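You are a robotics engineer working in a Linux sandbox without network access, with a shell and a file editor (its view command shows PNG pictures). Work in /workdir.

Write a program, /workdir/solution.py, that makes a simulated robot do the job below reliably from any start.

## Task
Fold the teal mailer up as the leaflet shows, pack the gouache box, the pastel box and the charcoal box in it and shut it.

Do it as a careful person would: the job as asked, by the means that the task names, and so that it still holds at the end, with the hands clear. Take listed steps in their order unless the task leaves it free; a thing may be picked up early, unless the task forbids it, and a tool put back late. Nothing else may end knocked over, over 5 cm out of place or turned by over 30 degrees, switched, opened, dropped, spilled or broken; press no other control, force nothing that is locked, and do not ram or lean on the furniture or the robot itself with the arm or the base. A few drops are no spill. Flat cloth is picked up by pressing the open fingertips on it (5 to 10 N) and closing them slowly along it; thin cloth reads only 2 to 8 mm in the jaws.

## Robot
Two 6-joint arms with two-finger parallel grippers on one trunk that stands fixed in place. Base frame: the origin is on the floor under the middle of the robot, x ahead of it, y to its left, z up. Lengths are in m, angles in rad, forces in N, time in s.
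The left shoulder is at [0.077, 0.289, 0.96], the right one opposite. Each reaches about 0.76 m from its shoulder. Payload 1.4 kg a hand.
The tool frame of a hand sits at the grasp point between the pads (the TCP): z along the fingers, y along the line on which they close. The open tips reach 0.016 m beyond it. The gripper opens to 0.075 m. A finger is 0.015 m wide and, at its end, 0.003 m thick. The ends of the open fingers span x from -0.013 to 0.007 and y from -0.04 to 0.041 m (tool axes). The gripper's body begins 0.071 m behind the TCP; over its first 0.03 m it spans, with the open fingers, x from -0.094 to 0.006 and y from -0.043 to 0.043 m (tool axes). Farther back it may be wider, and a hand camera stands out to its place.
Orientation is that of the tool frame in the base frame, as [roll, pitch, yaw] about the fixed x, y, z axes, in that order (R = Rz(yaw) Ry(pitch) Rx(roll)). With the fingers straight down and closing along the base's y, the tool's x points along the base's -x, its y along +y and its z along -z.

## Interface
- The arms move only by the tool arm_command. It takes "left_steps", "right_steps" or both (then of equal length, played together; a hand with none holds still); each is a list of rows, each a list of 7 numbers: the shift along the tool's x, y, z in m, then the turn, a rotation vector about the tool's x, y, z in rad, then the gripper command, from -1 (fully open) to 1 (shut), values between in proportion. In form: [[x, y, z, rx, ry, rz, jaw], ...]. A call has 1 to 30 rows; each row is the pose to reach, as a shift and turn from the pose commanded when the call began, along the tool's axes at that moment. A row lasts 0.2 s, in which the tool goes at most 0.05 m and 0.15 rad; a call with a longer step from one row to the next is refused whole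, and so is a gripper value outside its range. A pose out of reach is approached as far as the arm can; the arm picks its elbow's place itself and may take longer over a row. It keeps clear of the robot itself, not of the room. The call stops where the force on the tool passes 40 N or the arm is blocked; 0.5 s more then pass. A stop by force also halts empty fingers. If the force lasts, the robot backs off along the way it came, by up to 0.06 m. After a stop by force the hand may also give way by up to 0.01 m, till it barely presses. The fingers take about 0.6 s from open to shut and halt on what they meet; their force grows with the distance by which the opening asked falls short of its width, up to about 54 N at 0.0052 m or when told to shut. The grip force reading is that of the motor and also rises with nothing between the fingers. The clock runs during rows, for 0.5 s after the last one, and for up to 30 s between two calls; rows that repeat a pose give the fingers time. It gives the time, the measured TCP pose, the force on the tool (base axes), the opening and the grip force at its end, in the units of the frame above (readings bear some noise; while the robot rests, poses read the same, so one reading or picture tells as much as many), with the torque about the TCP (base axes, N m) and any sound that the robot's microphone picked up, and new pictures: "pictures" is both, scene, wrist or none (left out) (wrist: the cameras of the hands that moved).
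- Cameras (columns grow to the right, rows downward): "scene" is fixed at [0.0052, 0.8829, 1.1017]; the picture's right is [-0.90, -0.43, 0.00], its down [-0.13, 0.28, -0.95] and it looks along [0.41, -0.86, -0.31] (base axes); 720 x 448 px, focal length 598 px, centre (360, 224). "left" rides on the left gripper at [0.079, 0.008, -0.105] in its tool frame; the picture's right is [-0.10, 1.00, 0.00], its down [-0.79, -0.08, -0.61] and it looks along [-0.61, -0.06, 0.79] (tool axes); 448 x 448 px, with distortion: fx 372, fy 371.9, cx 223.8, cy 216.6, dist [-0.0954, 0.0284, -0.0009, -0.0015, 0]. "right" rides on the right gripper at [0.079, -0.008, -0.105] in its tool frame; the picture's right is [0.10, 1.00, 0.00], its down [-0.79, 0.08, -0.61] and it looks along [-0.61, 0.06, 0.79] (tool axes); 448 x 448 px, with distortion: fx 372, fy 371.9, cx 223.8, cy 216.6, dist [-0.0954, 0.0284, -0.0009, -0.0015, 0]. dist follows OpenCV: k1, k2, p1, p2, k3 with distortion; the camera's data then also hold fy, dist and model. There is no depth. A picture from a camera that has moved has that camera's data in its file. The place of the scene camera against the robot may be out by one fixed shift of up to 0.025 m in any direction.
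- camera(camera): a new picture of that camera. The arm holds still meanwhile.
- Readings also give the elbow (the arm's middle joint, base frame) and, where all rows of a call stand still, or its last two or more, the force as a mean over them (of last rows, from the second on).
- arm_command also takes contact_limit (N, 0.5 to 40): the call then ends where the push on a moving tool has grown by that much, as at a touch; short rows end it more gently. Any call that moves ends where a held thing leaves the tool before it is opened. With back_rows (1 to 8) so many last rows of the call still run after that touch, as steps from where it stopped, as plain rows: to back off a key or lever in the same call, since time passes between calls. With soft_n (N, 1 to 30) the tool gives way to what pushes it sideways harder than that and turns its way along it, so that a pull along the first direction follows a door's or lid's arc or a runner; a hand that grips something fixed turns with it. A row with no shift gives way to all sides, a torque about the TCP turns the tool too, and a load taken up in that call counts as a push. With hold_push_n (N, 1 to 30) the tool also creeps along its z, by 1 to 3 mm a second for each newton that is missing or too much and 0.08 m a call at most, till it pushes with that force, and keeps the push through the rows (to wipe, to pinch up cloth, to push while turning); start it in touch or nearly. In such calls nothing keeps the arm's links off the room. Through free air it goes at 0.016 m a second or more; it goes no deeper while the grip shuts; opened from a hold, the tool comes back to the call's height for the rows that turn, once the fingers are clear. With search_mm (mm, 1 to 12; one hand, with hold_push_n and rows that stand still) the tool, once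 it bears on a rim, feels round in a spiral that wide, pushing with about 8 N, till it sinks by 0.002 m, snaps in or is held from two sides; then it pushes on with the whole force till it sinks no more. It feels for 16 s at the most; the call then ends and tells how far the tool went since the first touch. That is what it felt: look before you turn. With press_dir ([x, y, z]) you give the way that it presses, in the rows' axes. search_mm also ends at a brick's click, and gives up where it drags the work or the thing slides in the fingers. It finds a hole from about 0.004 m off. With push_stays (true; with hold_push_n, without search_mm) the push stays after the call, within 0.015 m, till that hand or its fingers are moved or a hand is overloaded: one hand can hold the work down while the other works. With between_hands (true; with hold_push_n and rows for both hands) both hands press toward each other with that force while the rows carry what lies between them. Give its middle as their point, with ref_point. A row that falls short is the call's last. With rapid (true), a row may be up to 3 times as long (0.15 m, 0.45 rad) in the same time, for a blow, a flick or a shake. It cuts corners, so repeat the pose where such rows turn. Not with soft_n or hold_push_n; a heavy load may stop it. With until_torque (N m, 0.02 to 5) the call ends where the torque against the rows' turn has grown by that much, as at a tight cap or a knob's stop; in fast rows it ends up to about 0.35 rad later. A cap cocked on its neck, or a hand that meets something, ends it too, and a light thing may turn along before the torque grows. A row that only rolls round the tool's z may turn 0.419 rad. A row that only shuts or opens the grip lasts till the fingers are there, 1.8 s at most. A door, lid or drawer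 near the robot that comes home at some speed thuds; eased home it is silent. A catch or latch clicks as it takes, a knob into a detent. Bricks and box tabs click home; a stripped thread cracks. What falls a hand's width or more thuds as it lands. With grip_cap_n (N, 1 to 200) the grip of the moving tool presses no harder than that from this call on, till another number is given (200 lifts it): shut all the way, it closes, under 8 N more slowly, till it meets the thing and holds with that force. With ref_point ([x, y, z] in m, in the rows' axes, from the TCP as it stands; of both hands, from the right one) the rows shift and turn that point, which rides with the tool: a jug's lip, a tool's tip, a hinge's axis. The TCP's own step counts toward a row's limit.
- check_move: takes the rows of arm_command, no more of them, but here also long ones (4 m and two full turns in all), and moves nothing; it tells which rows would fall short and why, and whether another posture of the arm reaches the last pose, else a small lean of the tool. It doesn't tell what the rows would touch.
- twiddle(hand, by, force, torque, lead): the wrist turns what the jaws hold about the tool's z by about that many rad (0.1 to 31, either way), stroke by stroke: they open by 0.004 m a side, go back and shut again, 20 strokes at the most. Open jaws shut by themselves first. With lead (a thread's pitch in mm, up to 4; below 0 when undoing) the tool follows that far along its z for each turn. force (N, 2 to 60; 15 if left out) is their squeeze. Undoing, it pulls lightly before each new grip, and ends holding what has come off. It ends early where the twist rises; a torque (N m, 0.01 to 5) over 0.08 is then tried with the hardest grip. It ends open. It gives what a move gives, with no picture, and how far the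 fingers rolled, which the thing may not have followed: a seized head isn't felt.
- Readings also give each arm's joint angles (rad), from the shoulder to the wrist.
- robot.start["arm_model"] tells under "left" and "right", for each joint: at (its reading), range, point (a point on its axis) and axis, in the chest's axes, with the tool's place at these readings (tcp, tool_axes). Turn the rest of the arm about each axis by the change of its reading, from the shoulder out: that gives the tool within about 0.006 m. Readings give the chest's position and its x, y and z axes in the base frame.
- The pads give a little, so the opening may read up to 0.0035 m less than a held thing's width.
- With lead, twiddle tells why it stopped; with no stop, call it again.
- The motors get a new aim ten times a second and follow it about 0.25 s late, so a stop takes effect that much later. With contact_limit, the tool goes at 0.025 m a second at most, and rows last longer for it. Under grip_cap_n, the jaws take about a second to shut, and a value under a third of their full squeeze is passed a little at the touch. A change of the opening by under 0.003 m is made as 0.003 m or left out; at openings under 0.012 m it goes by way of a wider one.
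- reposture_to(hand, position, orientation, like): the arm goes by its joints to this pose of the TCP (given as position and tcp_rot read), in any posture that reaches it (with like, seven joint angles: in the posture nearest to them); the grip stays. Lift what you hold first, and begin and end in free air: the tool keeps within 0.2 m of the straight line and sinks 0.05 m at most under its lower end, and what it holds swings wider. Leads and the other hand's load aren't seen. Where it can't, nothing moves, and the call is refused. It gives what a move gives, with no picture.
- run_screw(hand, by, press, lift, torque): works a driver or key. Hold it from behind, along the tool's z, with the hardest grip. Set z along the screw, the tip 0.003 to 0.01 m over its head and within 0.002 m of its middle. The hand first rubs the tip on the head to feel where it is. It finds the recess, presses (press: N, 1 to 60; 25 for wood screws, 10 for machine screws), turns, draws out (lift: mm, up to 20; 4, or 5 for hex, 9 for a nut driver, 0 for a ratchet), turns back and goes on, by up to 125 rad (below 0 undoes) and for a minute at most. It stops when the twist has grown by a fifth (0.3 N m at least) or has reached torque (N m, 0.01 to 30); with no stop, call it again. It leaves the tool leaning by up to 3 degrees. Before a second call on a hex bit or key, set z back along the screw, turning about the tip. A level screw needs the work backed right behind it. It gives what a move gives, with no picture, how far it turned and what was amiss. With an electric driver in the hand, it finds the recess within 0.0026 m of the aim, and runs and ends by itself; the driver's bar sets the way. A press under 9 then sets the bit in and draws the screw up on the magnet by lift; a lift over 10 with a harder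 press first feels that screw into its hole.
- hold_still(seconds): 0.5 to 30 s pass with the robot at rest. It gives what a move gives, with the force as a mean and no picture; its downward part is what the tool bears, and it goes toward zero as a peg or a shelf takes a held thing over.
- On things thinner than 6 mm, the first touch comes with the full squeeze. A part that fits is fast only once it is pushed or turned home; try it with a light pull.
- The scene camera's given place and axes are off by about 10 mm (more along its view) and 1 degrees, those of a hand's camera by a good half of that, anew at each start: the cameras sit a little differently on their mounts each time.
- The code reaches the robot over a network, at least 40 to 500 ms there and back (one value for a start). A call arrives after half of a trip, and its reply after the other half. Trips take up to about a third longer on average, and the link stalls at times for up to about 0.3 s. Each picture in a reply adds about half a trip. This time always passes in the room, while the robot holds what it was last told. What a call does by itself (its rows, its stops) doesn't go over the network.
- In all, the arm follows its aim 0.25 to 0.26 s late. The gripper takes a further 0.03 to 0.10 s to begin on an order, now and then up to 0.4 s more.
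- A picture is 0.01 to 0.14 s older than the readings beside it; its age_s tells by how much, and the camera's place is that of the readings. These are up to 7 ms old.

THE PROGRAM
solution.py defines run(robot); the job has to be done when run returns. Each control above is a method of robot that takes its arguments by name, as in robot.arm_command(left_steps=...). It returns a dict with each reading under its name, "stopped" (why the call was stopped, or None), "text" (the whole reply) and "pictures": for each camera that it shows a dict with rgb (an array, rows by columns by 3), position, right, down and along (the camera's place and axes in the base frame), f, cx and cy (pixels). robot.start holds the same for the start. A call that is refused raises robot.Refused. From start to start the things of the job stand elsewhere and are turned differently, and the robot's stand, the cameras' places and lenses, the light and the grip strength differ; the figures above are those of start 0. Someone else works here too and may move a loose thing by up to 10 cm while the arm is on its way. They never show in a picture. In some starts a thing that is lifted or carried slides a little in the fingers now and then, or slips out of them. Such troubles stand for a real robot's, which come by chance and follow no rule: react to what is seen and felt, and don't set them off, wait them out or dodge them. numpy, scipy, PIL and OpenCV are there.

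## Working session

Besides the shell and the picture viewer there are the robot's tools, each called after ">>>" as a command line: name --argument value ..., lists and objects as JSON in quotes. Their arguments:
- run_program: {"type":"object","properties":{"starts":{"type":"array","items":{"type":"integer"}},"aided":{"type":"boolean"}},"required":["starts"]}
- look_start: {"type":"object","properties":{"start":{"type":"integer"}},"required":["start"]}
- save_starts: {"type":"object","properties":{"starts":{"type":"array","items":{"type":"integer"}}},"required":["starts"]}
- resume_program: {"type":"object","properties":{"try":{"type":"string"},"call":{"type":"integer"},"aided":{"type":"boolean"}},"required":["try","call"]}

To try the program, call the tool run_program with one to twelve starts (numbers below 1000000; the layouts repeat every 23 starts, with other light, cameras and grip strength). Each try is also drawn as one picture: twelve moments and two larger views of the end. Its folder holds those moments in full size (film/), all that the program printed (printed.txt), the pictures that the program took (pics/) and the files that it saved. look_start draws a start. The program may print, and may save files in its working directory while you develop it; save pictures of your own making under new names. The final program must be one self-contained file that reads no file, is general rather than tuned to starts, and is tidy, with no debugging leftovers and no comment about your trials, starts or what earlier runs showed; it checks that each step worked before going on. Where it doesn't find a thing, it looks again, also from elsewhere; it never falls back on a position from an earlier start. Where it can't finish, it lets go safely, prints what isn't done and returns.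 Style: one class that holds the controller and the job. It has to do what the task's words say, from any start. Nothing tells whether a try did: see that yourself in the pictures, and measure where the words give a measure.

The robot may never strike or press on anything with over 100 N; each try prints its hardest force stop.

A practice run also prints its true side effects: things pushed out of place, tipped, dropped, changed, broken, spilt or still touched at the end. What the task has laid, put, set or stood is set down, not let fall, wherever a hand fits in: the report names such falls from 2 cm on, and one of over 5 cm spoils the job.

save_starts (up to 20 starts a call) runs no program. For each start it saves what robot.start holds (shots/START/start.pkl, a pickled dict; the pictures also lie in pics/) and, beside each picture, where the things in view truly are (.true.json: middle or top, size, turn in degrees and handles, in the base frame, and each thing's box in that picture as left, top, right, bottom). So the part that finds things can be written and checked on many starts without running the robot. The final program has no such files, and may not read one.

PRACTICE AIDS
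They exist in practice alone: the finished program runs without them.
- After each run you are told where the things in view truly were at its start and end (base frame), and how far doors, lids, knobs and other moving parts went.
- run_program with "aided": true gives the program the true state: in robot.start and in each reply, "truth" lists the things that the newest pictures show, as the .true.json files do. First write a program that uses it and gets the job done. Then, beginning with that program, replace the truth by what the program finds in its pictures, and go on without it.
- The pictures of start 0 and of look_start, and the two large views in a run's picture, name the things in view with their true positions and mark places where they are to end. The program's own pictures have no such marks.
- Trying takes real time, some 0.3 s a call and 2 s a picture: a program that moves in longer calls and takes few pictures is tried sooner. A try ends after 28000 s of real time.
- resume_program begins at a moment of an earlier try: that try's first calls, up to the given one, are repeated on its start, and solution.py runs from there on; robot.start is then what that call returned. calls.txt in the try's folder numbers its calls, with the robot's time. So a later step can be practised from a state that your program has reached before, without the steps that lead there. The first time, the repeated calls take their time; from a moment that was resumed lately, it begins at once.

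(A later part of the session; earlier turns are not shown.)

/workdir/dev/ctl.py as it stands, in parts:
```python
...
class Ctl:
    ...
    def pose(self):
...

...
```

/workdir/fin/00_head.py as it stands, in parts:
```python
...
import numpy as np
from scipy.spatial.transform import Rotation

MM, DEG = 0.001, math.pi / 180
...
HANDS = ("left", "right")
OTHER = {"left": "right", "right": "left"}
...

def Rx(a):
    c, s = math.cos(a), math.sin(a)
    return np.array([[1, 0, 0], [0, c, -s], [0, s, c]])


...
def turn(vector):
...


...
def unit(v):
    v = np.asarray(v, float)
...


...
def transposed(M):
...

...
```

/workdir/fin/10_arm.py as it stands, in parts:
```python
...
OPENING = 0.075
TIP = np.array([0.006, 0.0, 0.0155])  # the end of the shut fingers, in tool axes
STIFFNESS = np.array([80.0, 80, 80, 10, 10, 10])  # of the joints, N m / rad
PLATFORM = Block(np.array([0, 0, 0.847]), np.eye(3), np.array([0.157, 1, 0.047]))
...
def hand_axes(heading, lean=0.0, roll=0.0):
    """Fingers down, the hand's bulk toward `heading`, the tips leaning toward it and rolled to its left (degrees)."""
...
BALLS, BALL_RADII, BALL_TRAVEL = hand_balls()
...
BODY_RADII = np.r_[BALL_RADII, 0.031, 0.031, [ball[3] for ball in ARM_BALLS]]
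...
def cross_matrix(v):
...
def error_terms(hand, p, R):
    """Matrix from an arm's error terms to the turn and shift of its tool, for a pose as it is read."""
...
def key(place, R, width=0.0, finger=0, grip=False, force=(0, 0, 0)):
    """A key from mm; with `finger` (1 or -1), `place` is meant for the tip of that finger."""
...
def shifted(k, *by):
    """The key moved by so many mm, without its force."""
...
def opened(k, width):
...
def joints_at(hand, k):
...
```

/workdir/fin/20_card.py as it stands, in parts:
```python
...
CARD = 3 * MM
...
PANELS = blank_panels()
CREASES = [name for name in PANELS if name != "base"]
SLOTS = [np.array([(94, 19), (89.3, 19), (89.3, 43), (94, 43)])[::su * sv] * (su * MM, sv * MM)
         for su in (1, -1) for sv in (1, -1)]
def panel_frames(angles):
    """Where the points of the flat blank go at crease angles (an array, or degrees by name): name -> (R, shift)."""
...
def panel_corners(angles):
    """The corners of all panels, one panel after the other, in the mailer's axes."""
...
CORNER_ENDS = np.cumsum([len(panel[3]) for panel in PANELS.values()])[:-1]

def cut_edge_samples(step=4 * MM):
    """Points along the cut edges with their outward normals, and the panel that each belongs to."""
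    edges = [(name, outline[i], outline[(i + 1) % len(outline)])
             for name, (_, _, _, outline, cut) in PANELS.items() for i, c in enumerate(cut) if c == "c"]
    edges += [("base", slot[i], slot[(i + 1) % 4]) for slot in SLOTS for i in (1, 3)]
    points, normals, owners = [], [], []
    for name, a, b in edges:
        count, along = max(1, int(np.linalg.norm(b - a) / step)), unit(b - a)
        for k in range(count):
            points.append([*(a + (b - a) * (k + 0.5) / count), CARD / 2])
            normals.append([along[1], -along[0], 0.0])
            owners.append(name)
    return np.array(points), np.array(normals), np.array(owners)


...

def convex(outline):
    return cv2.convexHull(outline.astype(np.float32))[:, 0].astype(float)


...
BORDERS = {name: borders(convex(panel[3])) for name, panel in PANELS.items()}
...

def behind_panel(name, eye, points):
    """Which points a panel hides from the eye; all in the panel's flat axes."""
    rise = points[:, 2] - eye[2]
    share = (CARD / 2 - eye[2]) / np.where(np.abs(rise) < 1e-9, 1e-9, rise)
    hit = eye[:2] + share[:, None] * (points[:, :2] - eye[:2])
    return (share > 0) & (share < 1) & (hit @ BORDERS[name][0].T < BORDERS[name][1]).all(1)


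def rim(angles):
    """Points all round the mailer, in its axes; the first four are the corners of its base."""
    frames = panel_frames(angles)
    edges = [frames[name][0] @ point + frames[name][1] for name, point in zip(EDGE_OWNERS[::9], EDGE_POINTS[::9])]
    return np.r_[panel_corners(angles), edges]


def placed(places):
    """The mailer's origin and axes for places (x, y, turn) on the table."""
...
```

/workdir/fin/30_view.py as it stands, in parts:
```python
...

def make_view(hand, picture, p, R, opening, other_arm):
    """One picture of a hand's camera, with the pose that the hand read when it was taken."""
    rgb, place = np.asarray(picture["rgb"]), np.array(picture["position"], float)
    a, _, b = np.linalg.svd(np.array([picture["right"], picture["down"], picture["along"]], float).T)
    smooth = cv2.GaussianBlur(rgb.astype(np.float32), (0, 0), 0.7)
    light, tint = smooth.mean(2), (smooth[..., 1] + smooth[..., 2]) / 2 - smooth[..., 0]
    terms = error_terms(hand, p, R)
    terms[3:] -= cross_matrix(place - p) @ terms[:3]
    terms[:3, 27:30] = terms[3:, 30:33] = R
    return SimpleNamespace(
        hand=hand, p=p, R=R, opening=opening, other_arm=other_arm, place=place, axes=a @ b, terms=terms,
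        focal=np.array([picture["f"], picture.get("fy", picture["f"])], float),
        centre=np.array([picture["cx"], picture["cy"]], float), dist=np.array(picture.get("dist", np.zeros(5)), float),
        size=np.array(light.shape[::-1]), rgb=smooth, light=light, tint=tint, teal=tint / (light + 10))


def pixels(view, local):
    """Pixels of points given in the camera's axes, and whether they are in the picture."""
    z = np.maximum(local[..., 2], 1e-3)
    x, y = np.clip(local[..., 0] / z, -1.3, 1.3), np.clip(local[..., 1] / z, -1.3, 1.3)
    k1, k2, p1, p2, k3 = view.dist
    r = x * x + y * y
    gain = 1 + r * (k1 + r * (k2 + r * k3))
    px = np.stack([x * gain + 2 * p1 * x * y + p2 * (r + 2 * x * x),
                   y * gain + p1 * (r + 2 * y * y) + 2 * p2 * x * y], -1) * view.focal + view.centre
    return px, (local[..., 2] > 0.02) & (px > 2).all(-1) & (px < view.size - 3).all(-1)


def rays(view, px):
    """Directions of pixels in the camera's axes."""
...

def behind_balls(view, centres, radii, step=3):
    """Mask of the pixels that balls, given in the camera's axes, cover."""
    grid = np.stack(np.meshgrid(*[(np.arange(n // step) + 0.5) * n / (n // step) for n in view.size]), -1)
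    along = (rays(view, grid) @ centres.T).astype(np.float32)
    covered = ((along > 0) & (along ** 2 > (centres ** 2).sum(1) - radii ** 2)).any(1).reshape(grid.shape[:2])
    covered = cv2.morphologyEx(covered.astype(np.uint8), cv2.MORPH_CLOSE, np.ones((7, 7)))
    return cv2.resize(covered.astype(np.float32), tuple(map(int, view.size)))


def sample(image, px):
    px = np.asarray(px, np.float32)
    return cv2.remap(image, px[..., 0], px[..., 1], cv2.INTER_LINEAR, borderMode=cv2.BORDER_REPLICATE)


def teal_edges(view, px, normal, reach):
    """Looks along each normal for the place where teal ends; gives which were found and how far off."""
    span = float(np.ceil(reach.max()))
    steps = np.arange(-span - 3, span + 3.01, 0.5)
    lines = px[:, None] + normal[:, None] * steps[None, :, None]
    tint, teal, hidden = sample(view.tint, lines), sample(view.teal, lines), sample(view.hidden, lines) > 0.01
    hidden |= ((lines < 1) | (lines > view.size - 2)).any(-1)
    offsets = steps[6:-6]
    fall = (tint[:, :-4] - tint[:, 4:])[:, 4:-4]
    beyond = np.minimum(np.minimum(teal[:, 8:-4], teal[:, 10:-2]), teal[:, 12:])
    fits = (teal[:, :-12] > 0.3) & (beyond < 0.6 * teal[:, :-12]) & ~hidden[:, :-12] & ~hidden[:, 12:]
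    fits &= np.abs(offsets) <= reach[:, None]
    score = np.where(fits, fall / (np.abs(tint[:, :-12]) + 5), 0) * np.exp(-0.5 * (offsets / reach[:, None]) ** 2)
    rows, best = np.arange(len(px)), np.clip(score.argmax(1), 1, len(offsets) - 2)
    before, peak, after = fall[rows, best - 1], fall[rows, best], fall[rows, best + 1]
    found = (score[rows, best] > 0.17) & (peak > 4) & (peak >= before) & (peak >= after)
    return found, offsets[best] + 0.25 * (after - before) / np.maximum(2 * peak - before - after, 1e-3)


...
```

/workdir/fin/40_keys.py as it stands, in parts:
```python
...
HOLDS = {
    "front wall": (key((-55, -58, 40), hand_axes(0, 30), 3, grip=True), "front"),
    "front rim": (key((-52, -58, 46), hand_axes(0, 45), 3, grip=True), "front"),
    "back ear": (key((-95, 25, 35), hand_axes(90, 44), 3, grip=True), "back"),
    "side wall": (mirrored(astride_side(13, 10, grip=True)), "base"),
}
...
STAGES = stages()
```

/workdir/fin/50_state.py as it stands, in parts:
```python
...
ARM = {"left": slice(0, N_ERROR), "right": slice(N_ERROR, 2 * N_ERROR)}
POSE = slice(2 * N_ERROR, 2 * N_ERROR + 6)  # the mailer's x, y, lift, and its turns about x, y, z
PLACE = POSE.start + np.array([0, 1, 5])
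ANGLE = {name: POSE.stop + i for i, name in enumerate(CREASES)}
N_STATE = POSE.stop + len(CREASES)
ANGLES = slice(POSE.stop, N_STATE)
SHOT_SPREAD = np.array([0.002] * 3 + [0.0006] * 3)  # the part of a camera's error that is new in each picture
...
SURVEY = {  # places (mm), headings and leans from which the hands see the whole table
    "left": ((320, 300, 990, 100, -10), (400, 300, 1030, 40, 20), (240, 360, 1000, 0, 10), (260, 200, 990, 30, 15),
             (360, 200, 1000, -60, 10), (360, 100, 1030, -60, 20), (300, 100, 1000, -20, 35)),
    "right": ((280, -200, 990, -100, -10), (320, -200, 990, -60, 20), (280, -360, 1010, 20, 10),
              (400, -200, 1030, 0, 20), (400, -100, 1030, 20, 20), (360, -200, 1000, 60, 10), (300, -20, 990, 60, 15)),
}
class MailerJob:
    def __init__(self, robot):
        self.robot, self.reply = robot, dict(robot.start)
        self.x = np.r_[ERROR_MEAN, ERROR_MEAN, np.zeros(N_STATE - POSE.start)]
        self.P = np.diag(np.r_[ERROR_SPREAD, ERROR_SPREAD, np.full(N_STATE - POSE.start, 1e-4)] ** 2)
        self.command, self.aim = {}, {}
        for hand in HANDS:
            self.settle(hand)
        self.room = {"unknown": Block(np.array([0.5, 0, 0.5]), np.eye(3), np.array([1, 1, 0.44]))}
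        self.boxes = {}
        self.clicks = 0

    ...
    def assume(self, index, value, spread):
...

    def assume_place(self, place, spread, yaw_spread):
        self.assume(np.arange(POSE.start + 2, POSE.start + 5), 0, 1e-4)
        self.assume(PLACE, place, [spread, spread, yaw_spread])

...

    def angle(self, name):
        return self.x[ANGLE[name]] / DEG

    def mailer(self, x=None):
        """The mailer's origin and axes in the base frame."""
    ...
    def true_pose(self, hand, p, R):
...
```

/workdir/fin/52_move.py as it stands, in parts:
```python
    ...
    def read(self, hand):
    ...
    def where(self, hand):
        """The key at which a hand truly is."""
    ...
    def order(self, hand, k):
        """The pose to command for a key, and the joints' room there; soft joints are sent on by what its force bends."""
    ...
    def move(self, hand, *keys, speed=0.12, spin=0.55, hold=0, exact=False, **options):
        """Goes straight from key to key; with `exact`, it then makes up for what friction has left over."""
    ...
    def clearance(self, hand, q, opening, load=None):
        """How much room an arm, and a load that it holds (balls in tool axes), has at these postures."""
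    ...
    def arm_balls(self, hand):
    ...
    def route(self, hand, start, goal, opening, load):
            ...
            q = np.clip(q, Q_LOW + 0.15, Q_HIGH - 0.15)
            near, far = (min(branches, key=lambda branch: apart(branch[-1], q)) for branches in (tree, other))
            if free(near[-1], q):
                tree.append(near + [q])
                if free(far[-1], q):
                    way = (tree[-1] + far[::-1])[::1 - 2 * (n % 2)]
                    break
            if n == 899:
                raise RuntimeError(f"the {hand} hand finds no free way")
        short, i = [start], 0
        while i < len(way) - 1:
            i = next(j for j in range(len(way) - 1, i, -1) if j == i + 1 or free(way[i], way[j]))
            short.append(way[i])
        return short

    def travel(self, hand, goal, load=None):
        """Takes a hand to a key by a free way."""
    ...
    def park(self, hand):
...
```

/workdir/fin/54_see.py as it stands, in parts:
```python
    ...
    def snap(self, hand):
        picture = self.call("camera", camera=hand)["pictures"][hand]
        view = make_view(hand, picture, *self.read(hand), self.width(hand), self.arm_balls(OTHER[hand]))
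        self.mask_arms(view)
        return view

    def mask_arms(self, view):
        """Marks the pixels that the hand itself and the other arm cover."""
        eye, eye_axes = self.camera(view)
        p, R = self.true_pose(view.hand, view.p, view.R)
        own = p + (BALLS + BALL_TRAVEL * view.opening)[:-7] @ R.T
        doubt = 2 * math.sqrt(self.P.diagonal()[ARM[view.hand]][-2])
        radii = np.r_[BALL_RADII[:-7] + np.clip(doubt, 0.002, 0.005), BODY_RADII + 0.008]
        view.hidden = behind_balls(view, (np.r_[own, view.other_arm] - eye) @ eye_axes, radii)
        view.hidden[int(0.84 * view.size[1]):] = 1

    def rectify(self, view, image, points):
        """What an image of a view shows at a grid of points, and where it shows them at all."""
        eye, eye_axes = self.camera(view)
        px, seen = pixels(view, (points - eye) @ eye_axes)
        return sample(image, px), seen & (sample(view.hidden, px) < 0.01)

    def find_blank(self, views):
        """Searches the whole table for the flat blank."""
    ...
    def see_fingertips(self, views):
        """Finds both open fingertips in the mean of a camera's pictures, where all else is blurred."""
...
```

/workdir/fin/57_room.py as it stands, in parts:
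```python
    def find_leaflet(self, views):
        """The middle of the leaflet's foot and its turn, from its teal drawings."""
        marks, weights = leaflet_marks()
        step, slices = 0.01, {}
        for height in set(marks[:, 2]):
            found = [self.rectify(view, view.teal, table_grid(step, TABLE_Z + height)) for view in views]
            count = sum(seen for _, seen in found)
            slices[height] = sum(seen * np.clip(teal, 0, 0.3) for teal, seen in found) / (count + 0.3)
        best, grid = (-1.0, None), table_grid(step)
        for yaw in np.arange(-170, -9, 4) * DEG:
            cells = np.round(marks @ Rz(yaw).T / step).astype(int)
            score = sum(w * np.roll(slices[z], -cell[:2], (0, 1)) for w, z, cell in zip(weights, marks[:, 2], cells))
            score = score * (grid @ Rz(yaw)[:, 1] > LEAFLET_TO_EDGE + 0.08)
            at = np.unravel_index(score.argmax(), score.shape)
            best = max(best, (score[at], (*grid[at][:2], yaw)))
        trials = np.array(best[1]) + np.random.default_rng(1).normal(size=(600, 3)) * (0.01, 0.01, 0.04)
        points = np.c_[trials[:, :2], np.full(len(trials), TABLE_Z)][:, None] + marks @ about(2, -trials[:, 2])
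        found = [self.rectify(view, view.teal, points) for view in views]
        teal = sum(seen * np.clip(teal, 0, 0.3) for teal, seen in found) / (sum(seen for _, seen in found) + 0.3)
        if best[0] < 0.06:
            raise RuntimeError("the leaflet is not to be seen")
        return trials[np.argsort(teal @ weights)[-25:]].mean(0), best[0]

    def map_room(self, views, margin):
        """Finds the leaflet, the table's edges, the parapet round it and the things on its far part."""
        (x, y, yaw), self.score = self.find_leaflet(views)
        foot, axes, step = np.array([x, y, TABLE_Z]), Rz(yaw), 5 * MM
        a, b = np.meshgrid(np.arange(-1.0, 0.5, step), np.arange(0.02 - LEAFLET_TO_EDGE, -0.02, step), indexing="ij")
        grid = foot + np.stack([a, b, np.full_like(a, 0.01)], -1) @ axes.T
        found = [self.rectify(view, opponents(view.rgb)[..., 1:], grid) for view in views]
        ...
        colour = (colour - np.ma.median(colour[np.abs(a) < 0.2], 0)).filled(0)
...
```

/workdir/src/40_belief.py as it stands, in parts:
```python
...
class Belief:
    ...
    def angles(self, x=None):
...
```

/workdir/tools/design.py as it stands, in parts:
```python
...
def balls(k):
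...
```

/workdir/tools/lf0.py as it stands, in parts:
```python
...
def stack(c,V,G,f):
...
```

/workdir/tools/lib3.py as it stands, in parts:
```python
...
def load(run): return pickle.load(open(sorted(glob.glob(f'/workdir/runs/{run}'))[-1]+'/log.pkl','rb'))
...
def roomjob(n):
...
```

```bash
cd /workdir
python3 - <<'E'
s=open('fin/20_card.py').read()
a=s.index('def cut_edge_samples'); b=s.index('def convex')
s=s[:a]+'''def edge_samples(step=4 * MM):
    """Points along the cut edges and creases, their outward normals, the panel of each, and which are on a crease."""
    edges = [("base", slot[i], slot[(i + 1) % 4], False) for slot in SLOTS for i in (1, 3)]
    for name, (parent, at, axis, outline, cut) in PANELS.items():
        for i, (a, b) in enumerate(zip(outline, np.roll(outline, -1, 0))):
            crease = parent is not None and np.abs(np.cross(np.c_[[a, b], [at[2]] * 2] - at, axis)).max() < 1e-6
            if crease or cut[i:i + 1] == "c":
                edges.append((name, a, b, crease))
    samples = []
    for name, a, b, crease in edges:
        count, along = max(1, int(np.linalg.norm(b - a) / step)), unit(b - a)
        samples += [([*(a + (b - a) * (k + 0.5) / count), CARD / 2], [along[1], -along[0], 0.0], name, crease)
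                    for k in range(count)]
    return map(np.array, zip(*samples))


EDGE_POINTS, EDGE_NORMALS, EDGE_OWNERS, EDGE_CREASES = edge_samples()


'''+s[b:]
a=s.index('def behind_panel'); b=s.index('def rim')
s=s[:a]+'''def panel_hit(name, eye, points):
    """At which share of the way to each point a look from the eye meets a panel; all in the panel's flat axes."""
    rise = points[:, 2] - eye[2]
    share = (CARD / 2 - eye[2]) / np.where(np.abs(rise) < 1e-9, 1e-9, rise)
    hit = eye[:2] + share[:, None] * (points[:, :2] - eye[:2])
    return np.where((share > 0) & (hit @ BORDERS[name][0].T < BORDERS[name][1] + 0.7 * MM).all(1), share, np.inf)


'''+s[b:]
s=s.replace('''    edges = [frames[name][0] @ point + frames[name][1] for name, point in zip(EDGE_OWNERS[::9], EDGE_POINTS[::9])]''','''    edges = [frames[name][0] @ point + frames[name][1] for name, point in zip(EDGE_OWNERS[::13], EDGE_POINTS[::13])]''')
open('fin/20_card.py','w').write(s)

s=open('fin/30_view.py').read()
a=s.index('def make_view'); b=s.index('def pixels')
s=s[:a]+'''def camera_terms(hand, p, R, place):
    """Matrix from an arm's error terms to the turn and shift of its camera."""
    terms = error_terms(hand, p, R)
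    terms[3:] -= cross_matrix(place - p) @ terms[:3]
    terms[:3, 27:30] = terms[3:, 30:33] = R
    return terms


def make_view(hand, picture, p, R, opening, other_arm):
    """One picture of a hand's camera, with the pose that the hand read when it was taken."""
    rgb, place = np.asarray(picture["rgb"]), np.array(picture["position"], float)
    a, _, b = np.linalg.svd(np.array([picture["right"], picture["down"], picture["along"]], float).T)
    smooth = cv2.GaussianBlur(rgb.astype(np.float32), (0, 0), 0.7)
    light, tint = smooth.mean(2), (smooth[..., 1] + smooth[..., 2]) / 2 - smooth[..., 0]
    return SimpleNamespace(
        hand=hand, p=p, R=R, opening=opening, other_arm=other_arm, place=place, axes=a @ b,
        terms=camera_terms(hand, p, R, place), focal=np.array([picture["f"], picture.get("fy", picture["f"])], float),
        centre=np.array([picture["cx"], picture["cy"]], float), dist=np.array(picture.get("dist", np.zeros(5)), float),
        size=np.array(light.shape[::-1]), rgb=smooth, light=light, tint=tint, teal=tint / (light + 10))


def view_from(view, p, R):
    """The same camera, without a picture, with its hand at another pose."""
    place = p + R @ view.R.T @ (view.place - view.p)
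    return SimpleNamespace(**{**vars(view), "p": p, "R": R, "place": place, "axes": R @ view.R.T @ view.axes,
                              "terms": camera_terms(view.hand, p, R, place)})


'''+s[b:]
a=s.index('def behind_balls'); b=s.index('def sample')
s=s[:a]+'''def behind_balls(directions, centres, radii):
    """Which looks from the origin meet one of the balls."""
    along = (directions @ centres.T).astype(np.float32)
    return ((along > 0) & (along ** 2 > (centres ** 2).sum(1) - radii ** 2)).any(1)


'''+s[b:]
open('fin/30_view.py','w').write(s)

s=open('fin/54_see.py').read()
a=s.index('    def mask_arms'); b=s.index('    def rectify')
s=s[:a]+'''    def behind_arms(self, view, px):
        """Which pixels the hand itself or the other arm covers."""
        eye, eye_axes = self.camera(view)
        p, R = self.true_pose(view.hand, view.p, view.R)
        own = p + (BALLS + BALL_TRAVEL * view.opening)[:-7] @ R.T
        doubt = 2 * math.sqrt(self.P.diagonal()[ARM[view.hand]][-2])
        radii = np.r_[BALL_RADII[:-7] + np.clip(doubt, 0.002, 0.005), BODY_RADII + 0.008]
        covered = behind_balls(rays(view, px), (np.r_[own, view.other_arm] - eye) @ eye_axes, radii)
        return covered.reshape(px.shape[:-1]) | (px[..., 1] > 0.84 * view.size[1])

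    def mask_arms(self, view):
        grid = np.stack(np.meshgrid(*[(np.arange(n // 3) + 0.5) * n / (n // 3) for n in view.size]), -1)
        covered = cv2.morphologyEx(self.behind_arms(view, grid).astype(np.uint8), cv2.MORPH_CLOSE, np.ones((7, 7)))
        view.hidden = cv2.resize(covered.astype(np.float32), tuple(map(int, view.size)))

'''+s[b:]
open('fin/54_see.py','w').write(s)

s=open('fin/50_state.py').read()
a=s.index('    def assume_place'); b=s.index('    def angle')
s=s[:a]+'''    def doubt(self, shift, turn_degrees, creases=0.0):
        """Allows for the mailer having slid and turned, and for its creases having given way, by about so much."""
        spread = np.r_[shift, shift, 0, 0, 0, turn_degrees * DEG, np.full(len(CREASES), creases * DEG)]
        self.P[POSE.start:, POSE.start:] += np.diag(spread ** 2)

    def expect(self, angles, spread):
        for name, degrees in angles.items():
            self.assume(ANGLE[name], degrees * DEG, spread * DEG)

'''+s[b:]
open('fin/50_state.py','w').write(s)
E
cat > fin/55_fit.py <<'E'
    def expected_edges(self, view, x, shot=0.0):
        """Where teal is to end in a picture: pixels, normals, how they move along these with the state, and panels."""
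        origin, axes = self.mailer(x)
        eye, eye_axes = self.camera(view, x, shot)
        frames = {name: (axes @ R, origin + axes @ t) for name, (R, t) in panel_frames(x[ANGLES]).items()}
        points, outward, face = (np.empty_like(EDGE_POINTS) for _ in range(3))
        for name, (R, t) in frames.items():
            own = EDGE_OWNERS == name
            points[own], outward[own], face[own] = EDGE_POINTS[own] @ R.T + t, EDGE_NORMALS[own] @ R.T, R[:, 2]
        sight, along = unit(points - eye), np.cross(face, outward)
        facing, aside = (sight * face).sum(1), unit(np.cross(sight, along))
        aside *= np.sign((aside * outward).sum(1))[:, None]
        points += np.where(EDGE_CREASES[:, None], aside, -np.sign(facing)[:, None] * face) * CARD / 2
        px, seen = pixels(view, (points - eye) @ eye_axes)
        seen &= np.abs(facing) > 0.2
        pixel = np.linalg.norm(points - eye, axis=1) / view.focal[0]
        strip = ~EDGE_CREASES & (-(sight * outward).sum(1) * CARD > 1.5 * pixel)  # the cut face shows, and is brown
        for name, (R, t) in frames.items():
            near, beyond = (panel_hit(name, (eye - t) @ R, (points + out * pixel[:, None] * aside - t) @ R) for out in (-2, 3))
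            seen &= (EDGE_OWNERS == name) | ((near > 1) & (beyond > 1) & (strip | np.isinf(beyond)))
        points, aside, px, owners = points[seen], aside[seen], px[seen], EDGE_OWNERS[seen]
        slope = np.stack([pixels(view, (points + 1e-4 * e - eye) @ eye_axes)[0] - px for e in np.eye(3)], -1) / 1e-4
        normal = unit(np.einsum("nij,nj->ni", slope, along[seen])[:, ::-1] * (1, -1) + 1e-9)
        pull = np.einsum("ni,nij->nj", normal, slope)
        sign = np.sign((pull * aside).sum(1))[:, None]
        normal, pull = normal * sign, pull * sign
        H = np.zeros((len(px), N_STATE + 6))
        H[:, N_STATE:] = -np.c_[np.cross(points - eye, pull), pull]
        H[:, ARM[view.hand]] = H[:, N_STATE:] @ view.terms
        H[:, POSE] = np.c_[pull, np.cross(points - origin, pull)]
        for name in set(owners):
            own = owners == name
            while name != "base":
                parent, at, axis, _, _ = PANELS[name]
                R, t = frames[name]
                H[own, ANGLE[name]] = np.cross(points[own] - R @ at - t, pull[own]) @ (R @ axis)
                name = parent
        return px, normal, H, owners

    def fit(self, views, start, limits=(25, 15, 9, 5, 3, 3)):
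        """Fits the state to the teal edges in pictures, without keeping it."""
        prior, P = np.r_[self.x, np.zeros(6 * len(views))], block_diag(self.P, *[np.diag(SHOT_SPREAD ** 2)] * len(views))
        x, after = np.r_[start, prior[N_STATE:]], P
        for limit in limits:
            parts = []
            for n, view in enumerate(views):
                shot = slice(N_STATE + 6 * n, N_STATE + 6 * n + 6)
                px, normal, own, owners = self.expected_edges(view, x[:N_STATE], x[shot])
                H = np.zeros((len(px), len(x)))
                H[:, :N_STATE], H[:, shot] = own[:, :N_STATE], own[:, N_STATE:]
                reach = np.clip(3 * np.sqrt(((H @ P) * H).sum(1)), 3, limit)
                parts.append((H, reach, owners, *teal_edges(view, px, normal, reach)))
            H, reach, owners, free, found, offset = map(np.concatenate, zip(*parts))
            miss, linearised, scale = offset, x, np.maximum(reach / 4, 0.8)
            for _ in range(4):
                weight = found / (1 + (miss / scale) ** 2) / (2.5 * scale) ** 2
                after = np.linalg.solve(np.eye(len(P)) + P @ (H.T * weight) @ H, P)
                x = prior + after @ (H.T @ (weight * (offset + H @ (linearised - prior))))
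                miss = offset - H @ (x - linearised)
        return SimpleNamespace(x=x[:N_STATE], P=(after + after.T)[:N_STATE, :N_STATE] / 2, expected=owners[free],
                               matched=owners[found & (np.abs(miss) < 1.5)])

E
cat > fin/55_search.py <<'E'
    def corner_slopes(self, view, states):
        """Where all panels' corners lie for a camera, as x / z and y / z, for each of many states."""
        error = states[:, ARM[view.hand]] @ view.terms.T
        eye, eye_axes = view.place + error[:, 3:], turn(error[:, :3]) @ view.axes
        origin, axes = placed(states[:, PLACE])
        local = (panel_corners(states[:, ANGLES]) @ transposed(axes) + (origin - eye)[:, None]) @ eye_axes
        return local[..., :2] / np.maximum(local[..., 2:], 0.01)

    def outline_scores(self, view, states, size=120, focal=90):
        """How much teal, less how much else, the mailer covers in a picture in each state; and all the teal there is."""
        steps = (np.arange(size) - size // 2) / focal
        px, seen = pixels(view, np.dstack([*np.meshgrid(steps, steps), np.ones((size, size))]))
        votes = cv2.blur(np.clip((view.teal - 0.28) * 10, -1, 1) * (view.hidden < 0.01), (3, 3))
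        votes = sample(votes, px) * seen
        corners = np.round((self.corner_slopes(view, states) * focal + size // 2) * 16).astype(np.int32)
        scores = np.empty(len(states))
        for n, outlines in enumerate(zip(*np.split(corners, CORNER_ENDS, 1))):
            shape = np.zeros(votes.shape, np.uint8)
            for outline in outlines:
                cv2.fillConvexPoly(shape, outline, 1, shift=4)
            scores[n] = (votes * shape).sum()
        return scores, np.maximum(votes, 0).sum()

    def search(self, views):
        """The state, among the likely ones, in which the mailer's outline best matches the teal in the pictures."""
        values, vectors = np.linalg.eigh(self.P)
        steps = (vectors * np.sqrt(np.maximum(values, 0))).T
        effects = []
        for view in views:
            px = self.corner_slopes(view, self.x + np.r_[0 * steps[:1], 0.01 * steps]) * view.focal
            weight = 100 / np.maximum(np.abs(px[0] / view.centre).max(1), 1) ** 4
            effects.append(((px[1:] - px[0]) * weight[:, None]).reshape(len(steps), -1))
        ways, strengths, _ = np.linalg.svd(np.hstack(effects), full_matrices=False)
        steps = ways[:, :np.clip((strengths > 10).sum(), 1, 14)].T @ steps
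        random, best = np.random.default_rng(1), np.zeros((1, len(steps)))
        for count, spread in ((300, 1.3), (150, 0.6), (150, 0.35), (100, 0.2), (100, 0.1), (100, 0.05)):
            moves = random.normal(size=(count, len(steps))) * (random.random((count, len(steps))) < 0.5 + spread / 2)
            trials = np.r_[best, best.mean(0)[None], best[random.integers(len(best), size=count)] + spread * moves]
            scores = sum(self.outline_scores(view, self.x + trials @ steps)[0] for view in views)
            best = trials[np.argsort(6 * (trials ** 2).sum(1) - scores)[:10]]
        return self.x + best[0] @ steps

E
cat > fin/56_survey.py <<'E'
    def survey(self):
        """Pictures of the whole table from high above it."""
        views = []
        for hand in HANDS:
            self.move(hand, opened(shifted(self.aim[hand], 0, 0, max(0, 990 - self.aim[hand].tip[2] / MM)), 75))
        for hand in HANDS:
            self.park(OTHER[hand])
            for x, y, z, heading, lean in SURVEY[hand]:
                self.travel(hand, key((x, y, z), hand_axes(heading, lean), 75))
                views.append(self.snap(hand))
        return views

    def calibration_poses(self, hand, count):
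        """Varied poses from which a hand sees the blank."""
        centre, random, keys = self.mailer()[0], np.random.default_rng(1), []
        for _ in range(20000):
            tip = centre + random.uniform((-0.16, -0.17, 0.04), (0.08, 0.17, 0.17))
            R = hand_axes(*random.uniform((-97, -23, -35), (97, 35, 35)))
            eye, sight = tip + R @ (0.073, 0, -0.12), R @ (-0.61, 0, 0.79)
            if sight[2] > -0.55 or eye[0] < 0.24 or eye[2] < 0.88 or tip[0] < 0.25:
                continue
            k = key(tip / MM, R, 75)
            q, room = joints_at(hand, k)
            aimed = np.linalg.norm(eye + sight * (centre[2] - eye[2]) / sight[2] - centre) < 0.1
            if aimed and room > 0.2 and self.clearance(hand, q, k.width) > 0.015:
                keys.append((q[5], k))
            if len(keys) == count:
                break
        return [k for _, k in sorted(keys, key=lambda pair: pair[0])]

    def learn_from(self, view):
        found = self.fit([view], self.search([view]), (60, 40, 25, 15, 9, 5, 3, 3))
        if len(found.matched) > 25:
            self.x, self.P = found.x, found.P

    def calibrate(self, count):
        """Learns both arms' errors from close pictures of the flat blank."""
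        views = []
        for hand in HANDS[::-1]:
            self.park(OTHER[hand])
            for k in self.calibration_poses(hand, count):
                self.travel(hand, k)
                views.append(self.snap(hand))
                self.learn_from(views[-1])
        return views

    def get_bearings(self):
        """Finds the blank, the room and the boxes, and learns how the hands lie off their readings."""
        views = self.survey()
        place, score = self.find_blank(views)
        if score < 0.3:
            raise RuntimeError("the mailer is not to be seen")
        self.assume(PLACE, place, (0.02, 0.02, 0.08))
        for hand in HANDS:
            self.see_fingertips([view for view in views if view.hand == hand])
        for view in views:
            self.mask_arms(view)
        cover = np.array([self.outline_scores(view, self.x[None])[0][0] for view in views])
        for n in np.argsort(-cover)[:(cover > 100).sum()]:
            self.learn_from(views[n])
        self.map_room(views, 0.015)
        close = self.calibrate(9)
        self.map_room(views + close, 0)
        self.P -= self.P[:, PLACE] @ np.linalg.solve(self.P[np.ix_(PLACE, PLACE)] + 1e-8 * np.eye(3), self.P[PLACE])
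        return views

E
cat > fin/58_look.py <<'E'
    def viewpoints(self, hand, target, count, distances=(0.24, 0.42)):
        """Keys, with the fingers open, from which a hand's camera has a point well in its picture."""
        R = hand_axes(*self.random.uniform((-180, -25, -55), (180, 55, 55), (8000, 3)).T)
        sight = R @ SIGHT
        eye = target - sight * self.random.uniform(*distances, (len(R), 1))
        keys = key((eye + R @ (TIP - EYE)) / MM, R, 75)
        q, room = joints_at(hand, keys)
        fit = np.flatnonzero((room > 0.2) & (sight[:, 2] < -0.3) & (eye[:, 0] > 0.2))[:6 * count]
        fit = fit[self.clearance(hand, q[fit], OPENING) > 0.03][:count]
        return [keys._replace(tip=keys.tip[n], R=R[n]) for n in fit]

    def doubt_after(self, view, known):
        """How uncertain the mailer's edges would still be after a picture, and the covariance then."""
        px, _, H, _ = self.expected_edges(view, known.x)
        H = H[~self.behind_arms(view, px)] if len(H) else H
        P = block_diag(known.P, np.diag(SHOT_SPREAD ** 2))
        after = np.linalg.solve(np.eye(len(P)) + P @ H.T @ H / 8 ** 2, P)
        return after.diagonal()[POSE.start:N_STATE] @ LEVERS ** 2

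    def go_to_see(self, hand, known):
        """Takes a hand to where its camera tells most about what is not known of the mailer."""
        origin, axes = self.mailer(known.x)
        corners, options = panel_corners(known.x[ANGLES]), []
        camera = SimpleNamespace(**{**vars(self.last_view[hand]), "opening": OPENING, "other_arm": self.arm_balls(OTHER[hand])})
        for target in (corners.mean(0), *(0.6 * corners[self.random.integers(len(corners), size=5)])):
            for k in self.viewpoints(hand, origin + axes @ target, 8):
                way = np.abs(joints_at(hand, k)[0] - joints_at(hand, self.aim[hand])[0]).max()
                options.append((self.doubt_after(view_from(camera, *self.order(hand, k)[:2]), known) * (1 + 0.1 * way), k))
        for _, k in sorted(options, key=lambda option: option[0])[:4]:
            try:
                return self.travel(hand, k)
            except NoWay:
                continue

    def look(self, hand, least=2):
        """Finds the mailer's place and creases anew with a free hand."""
        views, known = [], self
        while len(views) < least:
            self.go_to_see(hand, known)
            views.append(self.snap(hand))
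            known = self.fit(views, self.search(views))
        self.x, self.P = known.x, known.P

E
python3 - <<'E'
def sub(f,a,b):
    s=open(f).read(); assert a in s,(f,a); open(f,'w').write(s.replace(a,b))
sub('fin/00_head.py','from scipy.spatial.transform import Rotation\n','from scipy.linalg import block_diag\nfrom scipy.spatial.transform import Rotation\n')
sub('fin/00_head.py','def Rx(a):','class NoWay(RuntimeError):\n    """An arm finds no free way to its aim."""\n\n\ndef Rx(a):')
sub('fin/52_move.py','raise RuntimeError(f"the {hand} hand finds no free way")','raise NoWay(f"the {hand} hand finds no free way")')
sub('fin/10_arm.py','STIFFNESS = np','EYE, SIGHT = np.array([0.079, 0, -0.105]), unit((-0.39, 0, 0.92))  # the camera, and its look past the fingertips\nSTIFFNESS = np')
sub('fin/50_state.py','AMPLE =','LEVERS = np.r_[[2.0] * 3, [0.3] * 3, [0.06] * len(CREASES)]  # how much each part of the mailer\'s state matters\nAMPLE =')
sub('fin/50_state.py','        self.boxes = {}\n','        self.boxes, self.last_view, self.random = {}, {}, np.random.default_rng(1)\n')
sub('fin/54_see.py','''        self.mask_arms(view)
        return view''','''        self.mask_arms(view)
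        self.last_view[hand] = view
        return view''')
sub('fin/58_look.py','after a picture, and the covariance then.','after a picture.')
sub('fin/30_view.py','''    """Looks along each normal for the place where teal ends; gives which were found and how far off."""
''','''    """Looks along each normal for the place where teal ends; gives which are in sight, which were found, how far off."""
    if not len(px):
        return np.zeros(0, bool), np.zeros(0, bool), np.zeros(0)
''')
sub('fin/30_view.py','''    return found, offsets[best]''','''    free = ~hidden[:, np.abs(steps) <= 3].any(1)
    return free, found, offsets[best]''')
sub('fin/57_room.py','''(x, y, yaw), self.score = self.find''','''x, y, yaw = self.find''')
sub('fin/57_room.py','.mean(0), best[0]','.mean(0)')
E
cat > tools/cal1.py <<'E'
import sys; sys.path.insert(0,'tools'); from lib3 import *
for n in map(int,sys.argv[1:]):
    L=load(f'056_start{n}'); c=job(); V=[view(c,d) for d in L['views']]; t0=time.time()
    place,sc=c.find_blank(V[:12]); c.assume(PLACE,place,(.02,.02,.08))
    for h in HANDS: c.see_fingertips([v for v in V[:12] if v.hand==h])
    for v in V: c.mask_arms(v)
    cover=[c.outline_scores(v,c.x[None])[0][0] for v in V]; s=''
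    for part in (sorted(range(12),key=lambda i:-cover[i]),range(12,len(V))):
        for i in part:
            if cover[i]<100 and i<12: continue
            v=V[i]; f=c.fit([v],c.search([v]),(60,40,25,15,9,5,3,3)); s+=f'{v.hand[0]}{len(f.matched)}/{len(f.expected)} '
            if len(f.matched)>25: c.x,c.P=f.x,f.P
    print(n,round(sc,2),s,f'{time.time()-t0:.0f}s')
E
python3 tools/cal1.py 0 15
```

```text
0 1.03 l212/286 r248/378 l136/165 l112/147 r130/193 l122/164 r174/265 r141/239 r108/173 r140/238 r116/220 r179/257 r107/181 r117/181 r117/197 l58/84 l78/111 l54/67 l62/89 l55/77 l105/123 l109/151 l75/100 l29/37  3s
15 0.77 r213/273 l137/213 l54/128 l67/102 l53/70 l76/112 l78/107 r68/102 r56/105 r23/73 r7/46 r184/256 r82/156 r124/181 r118/156 r130/192 r140/203 l55/103 l126/199 l71/124 l35/60 l57/91 l73/113 l52/77 l98/143 l27/49  3s
```

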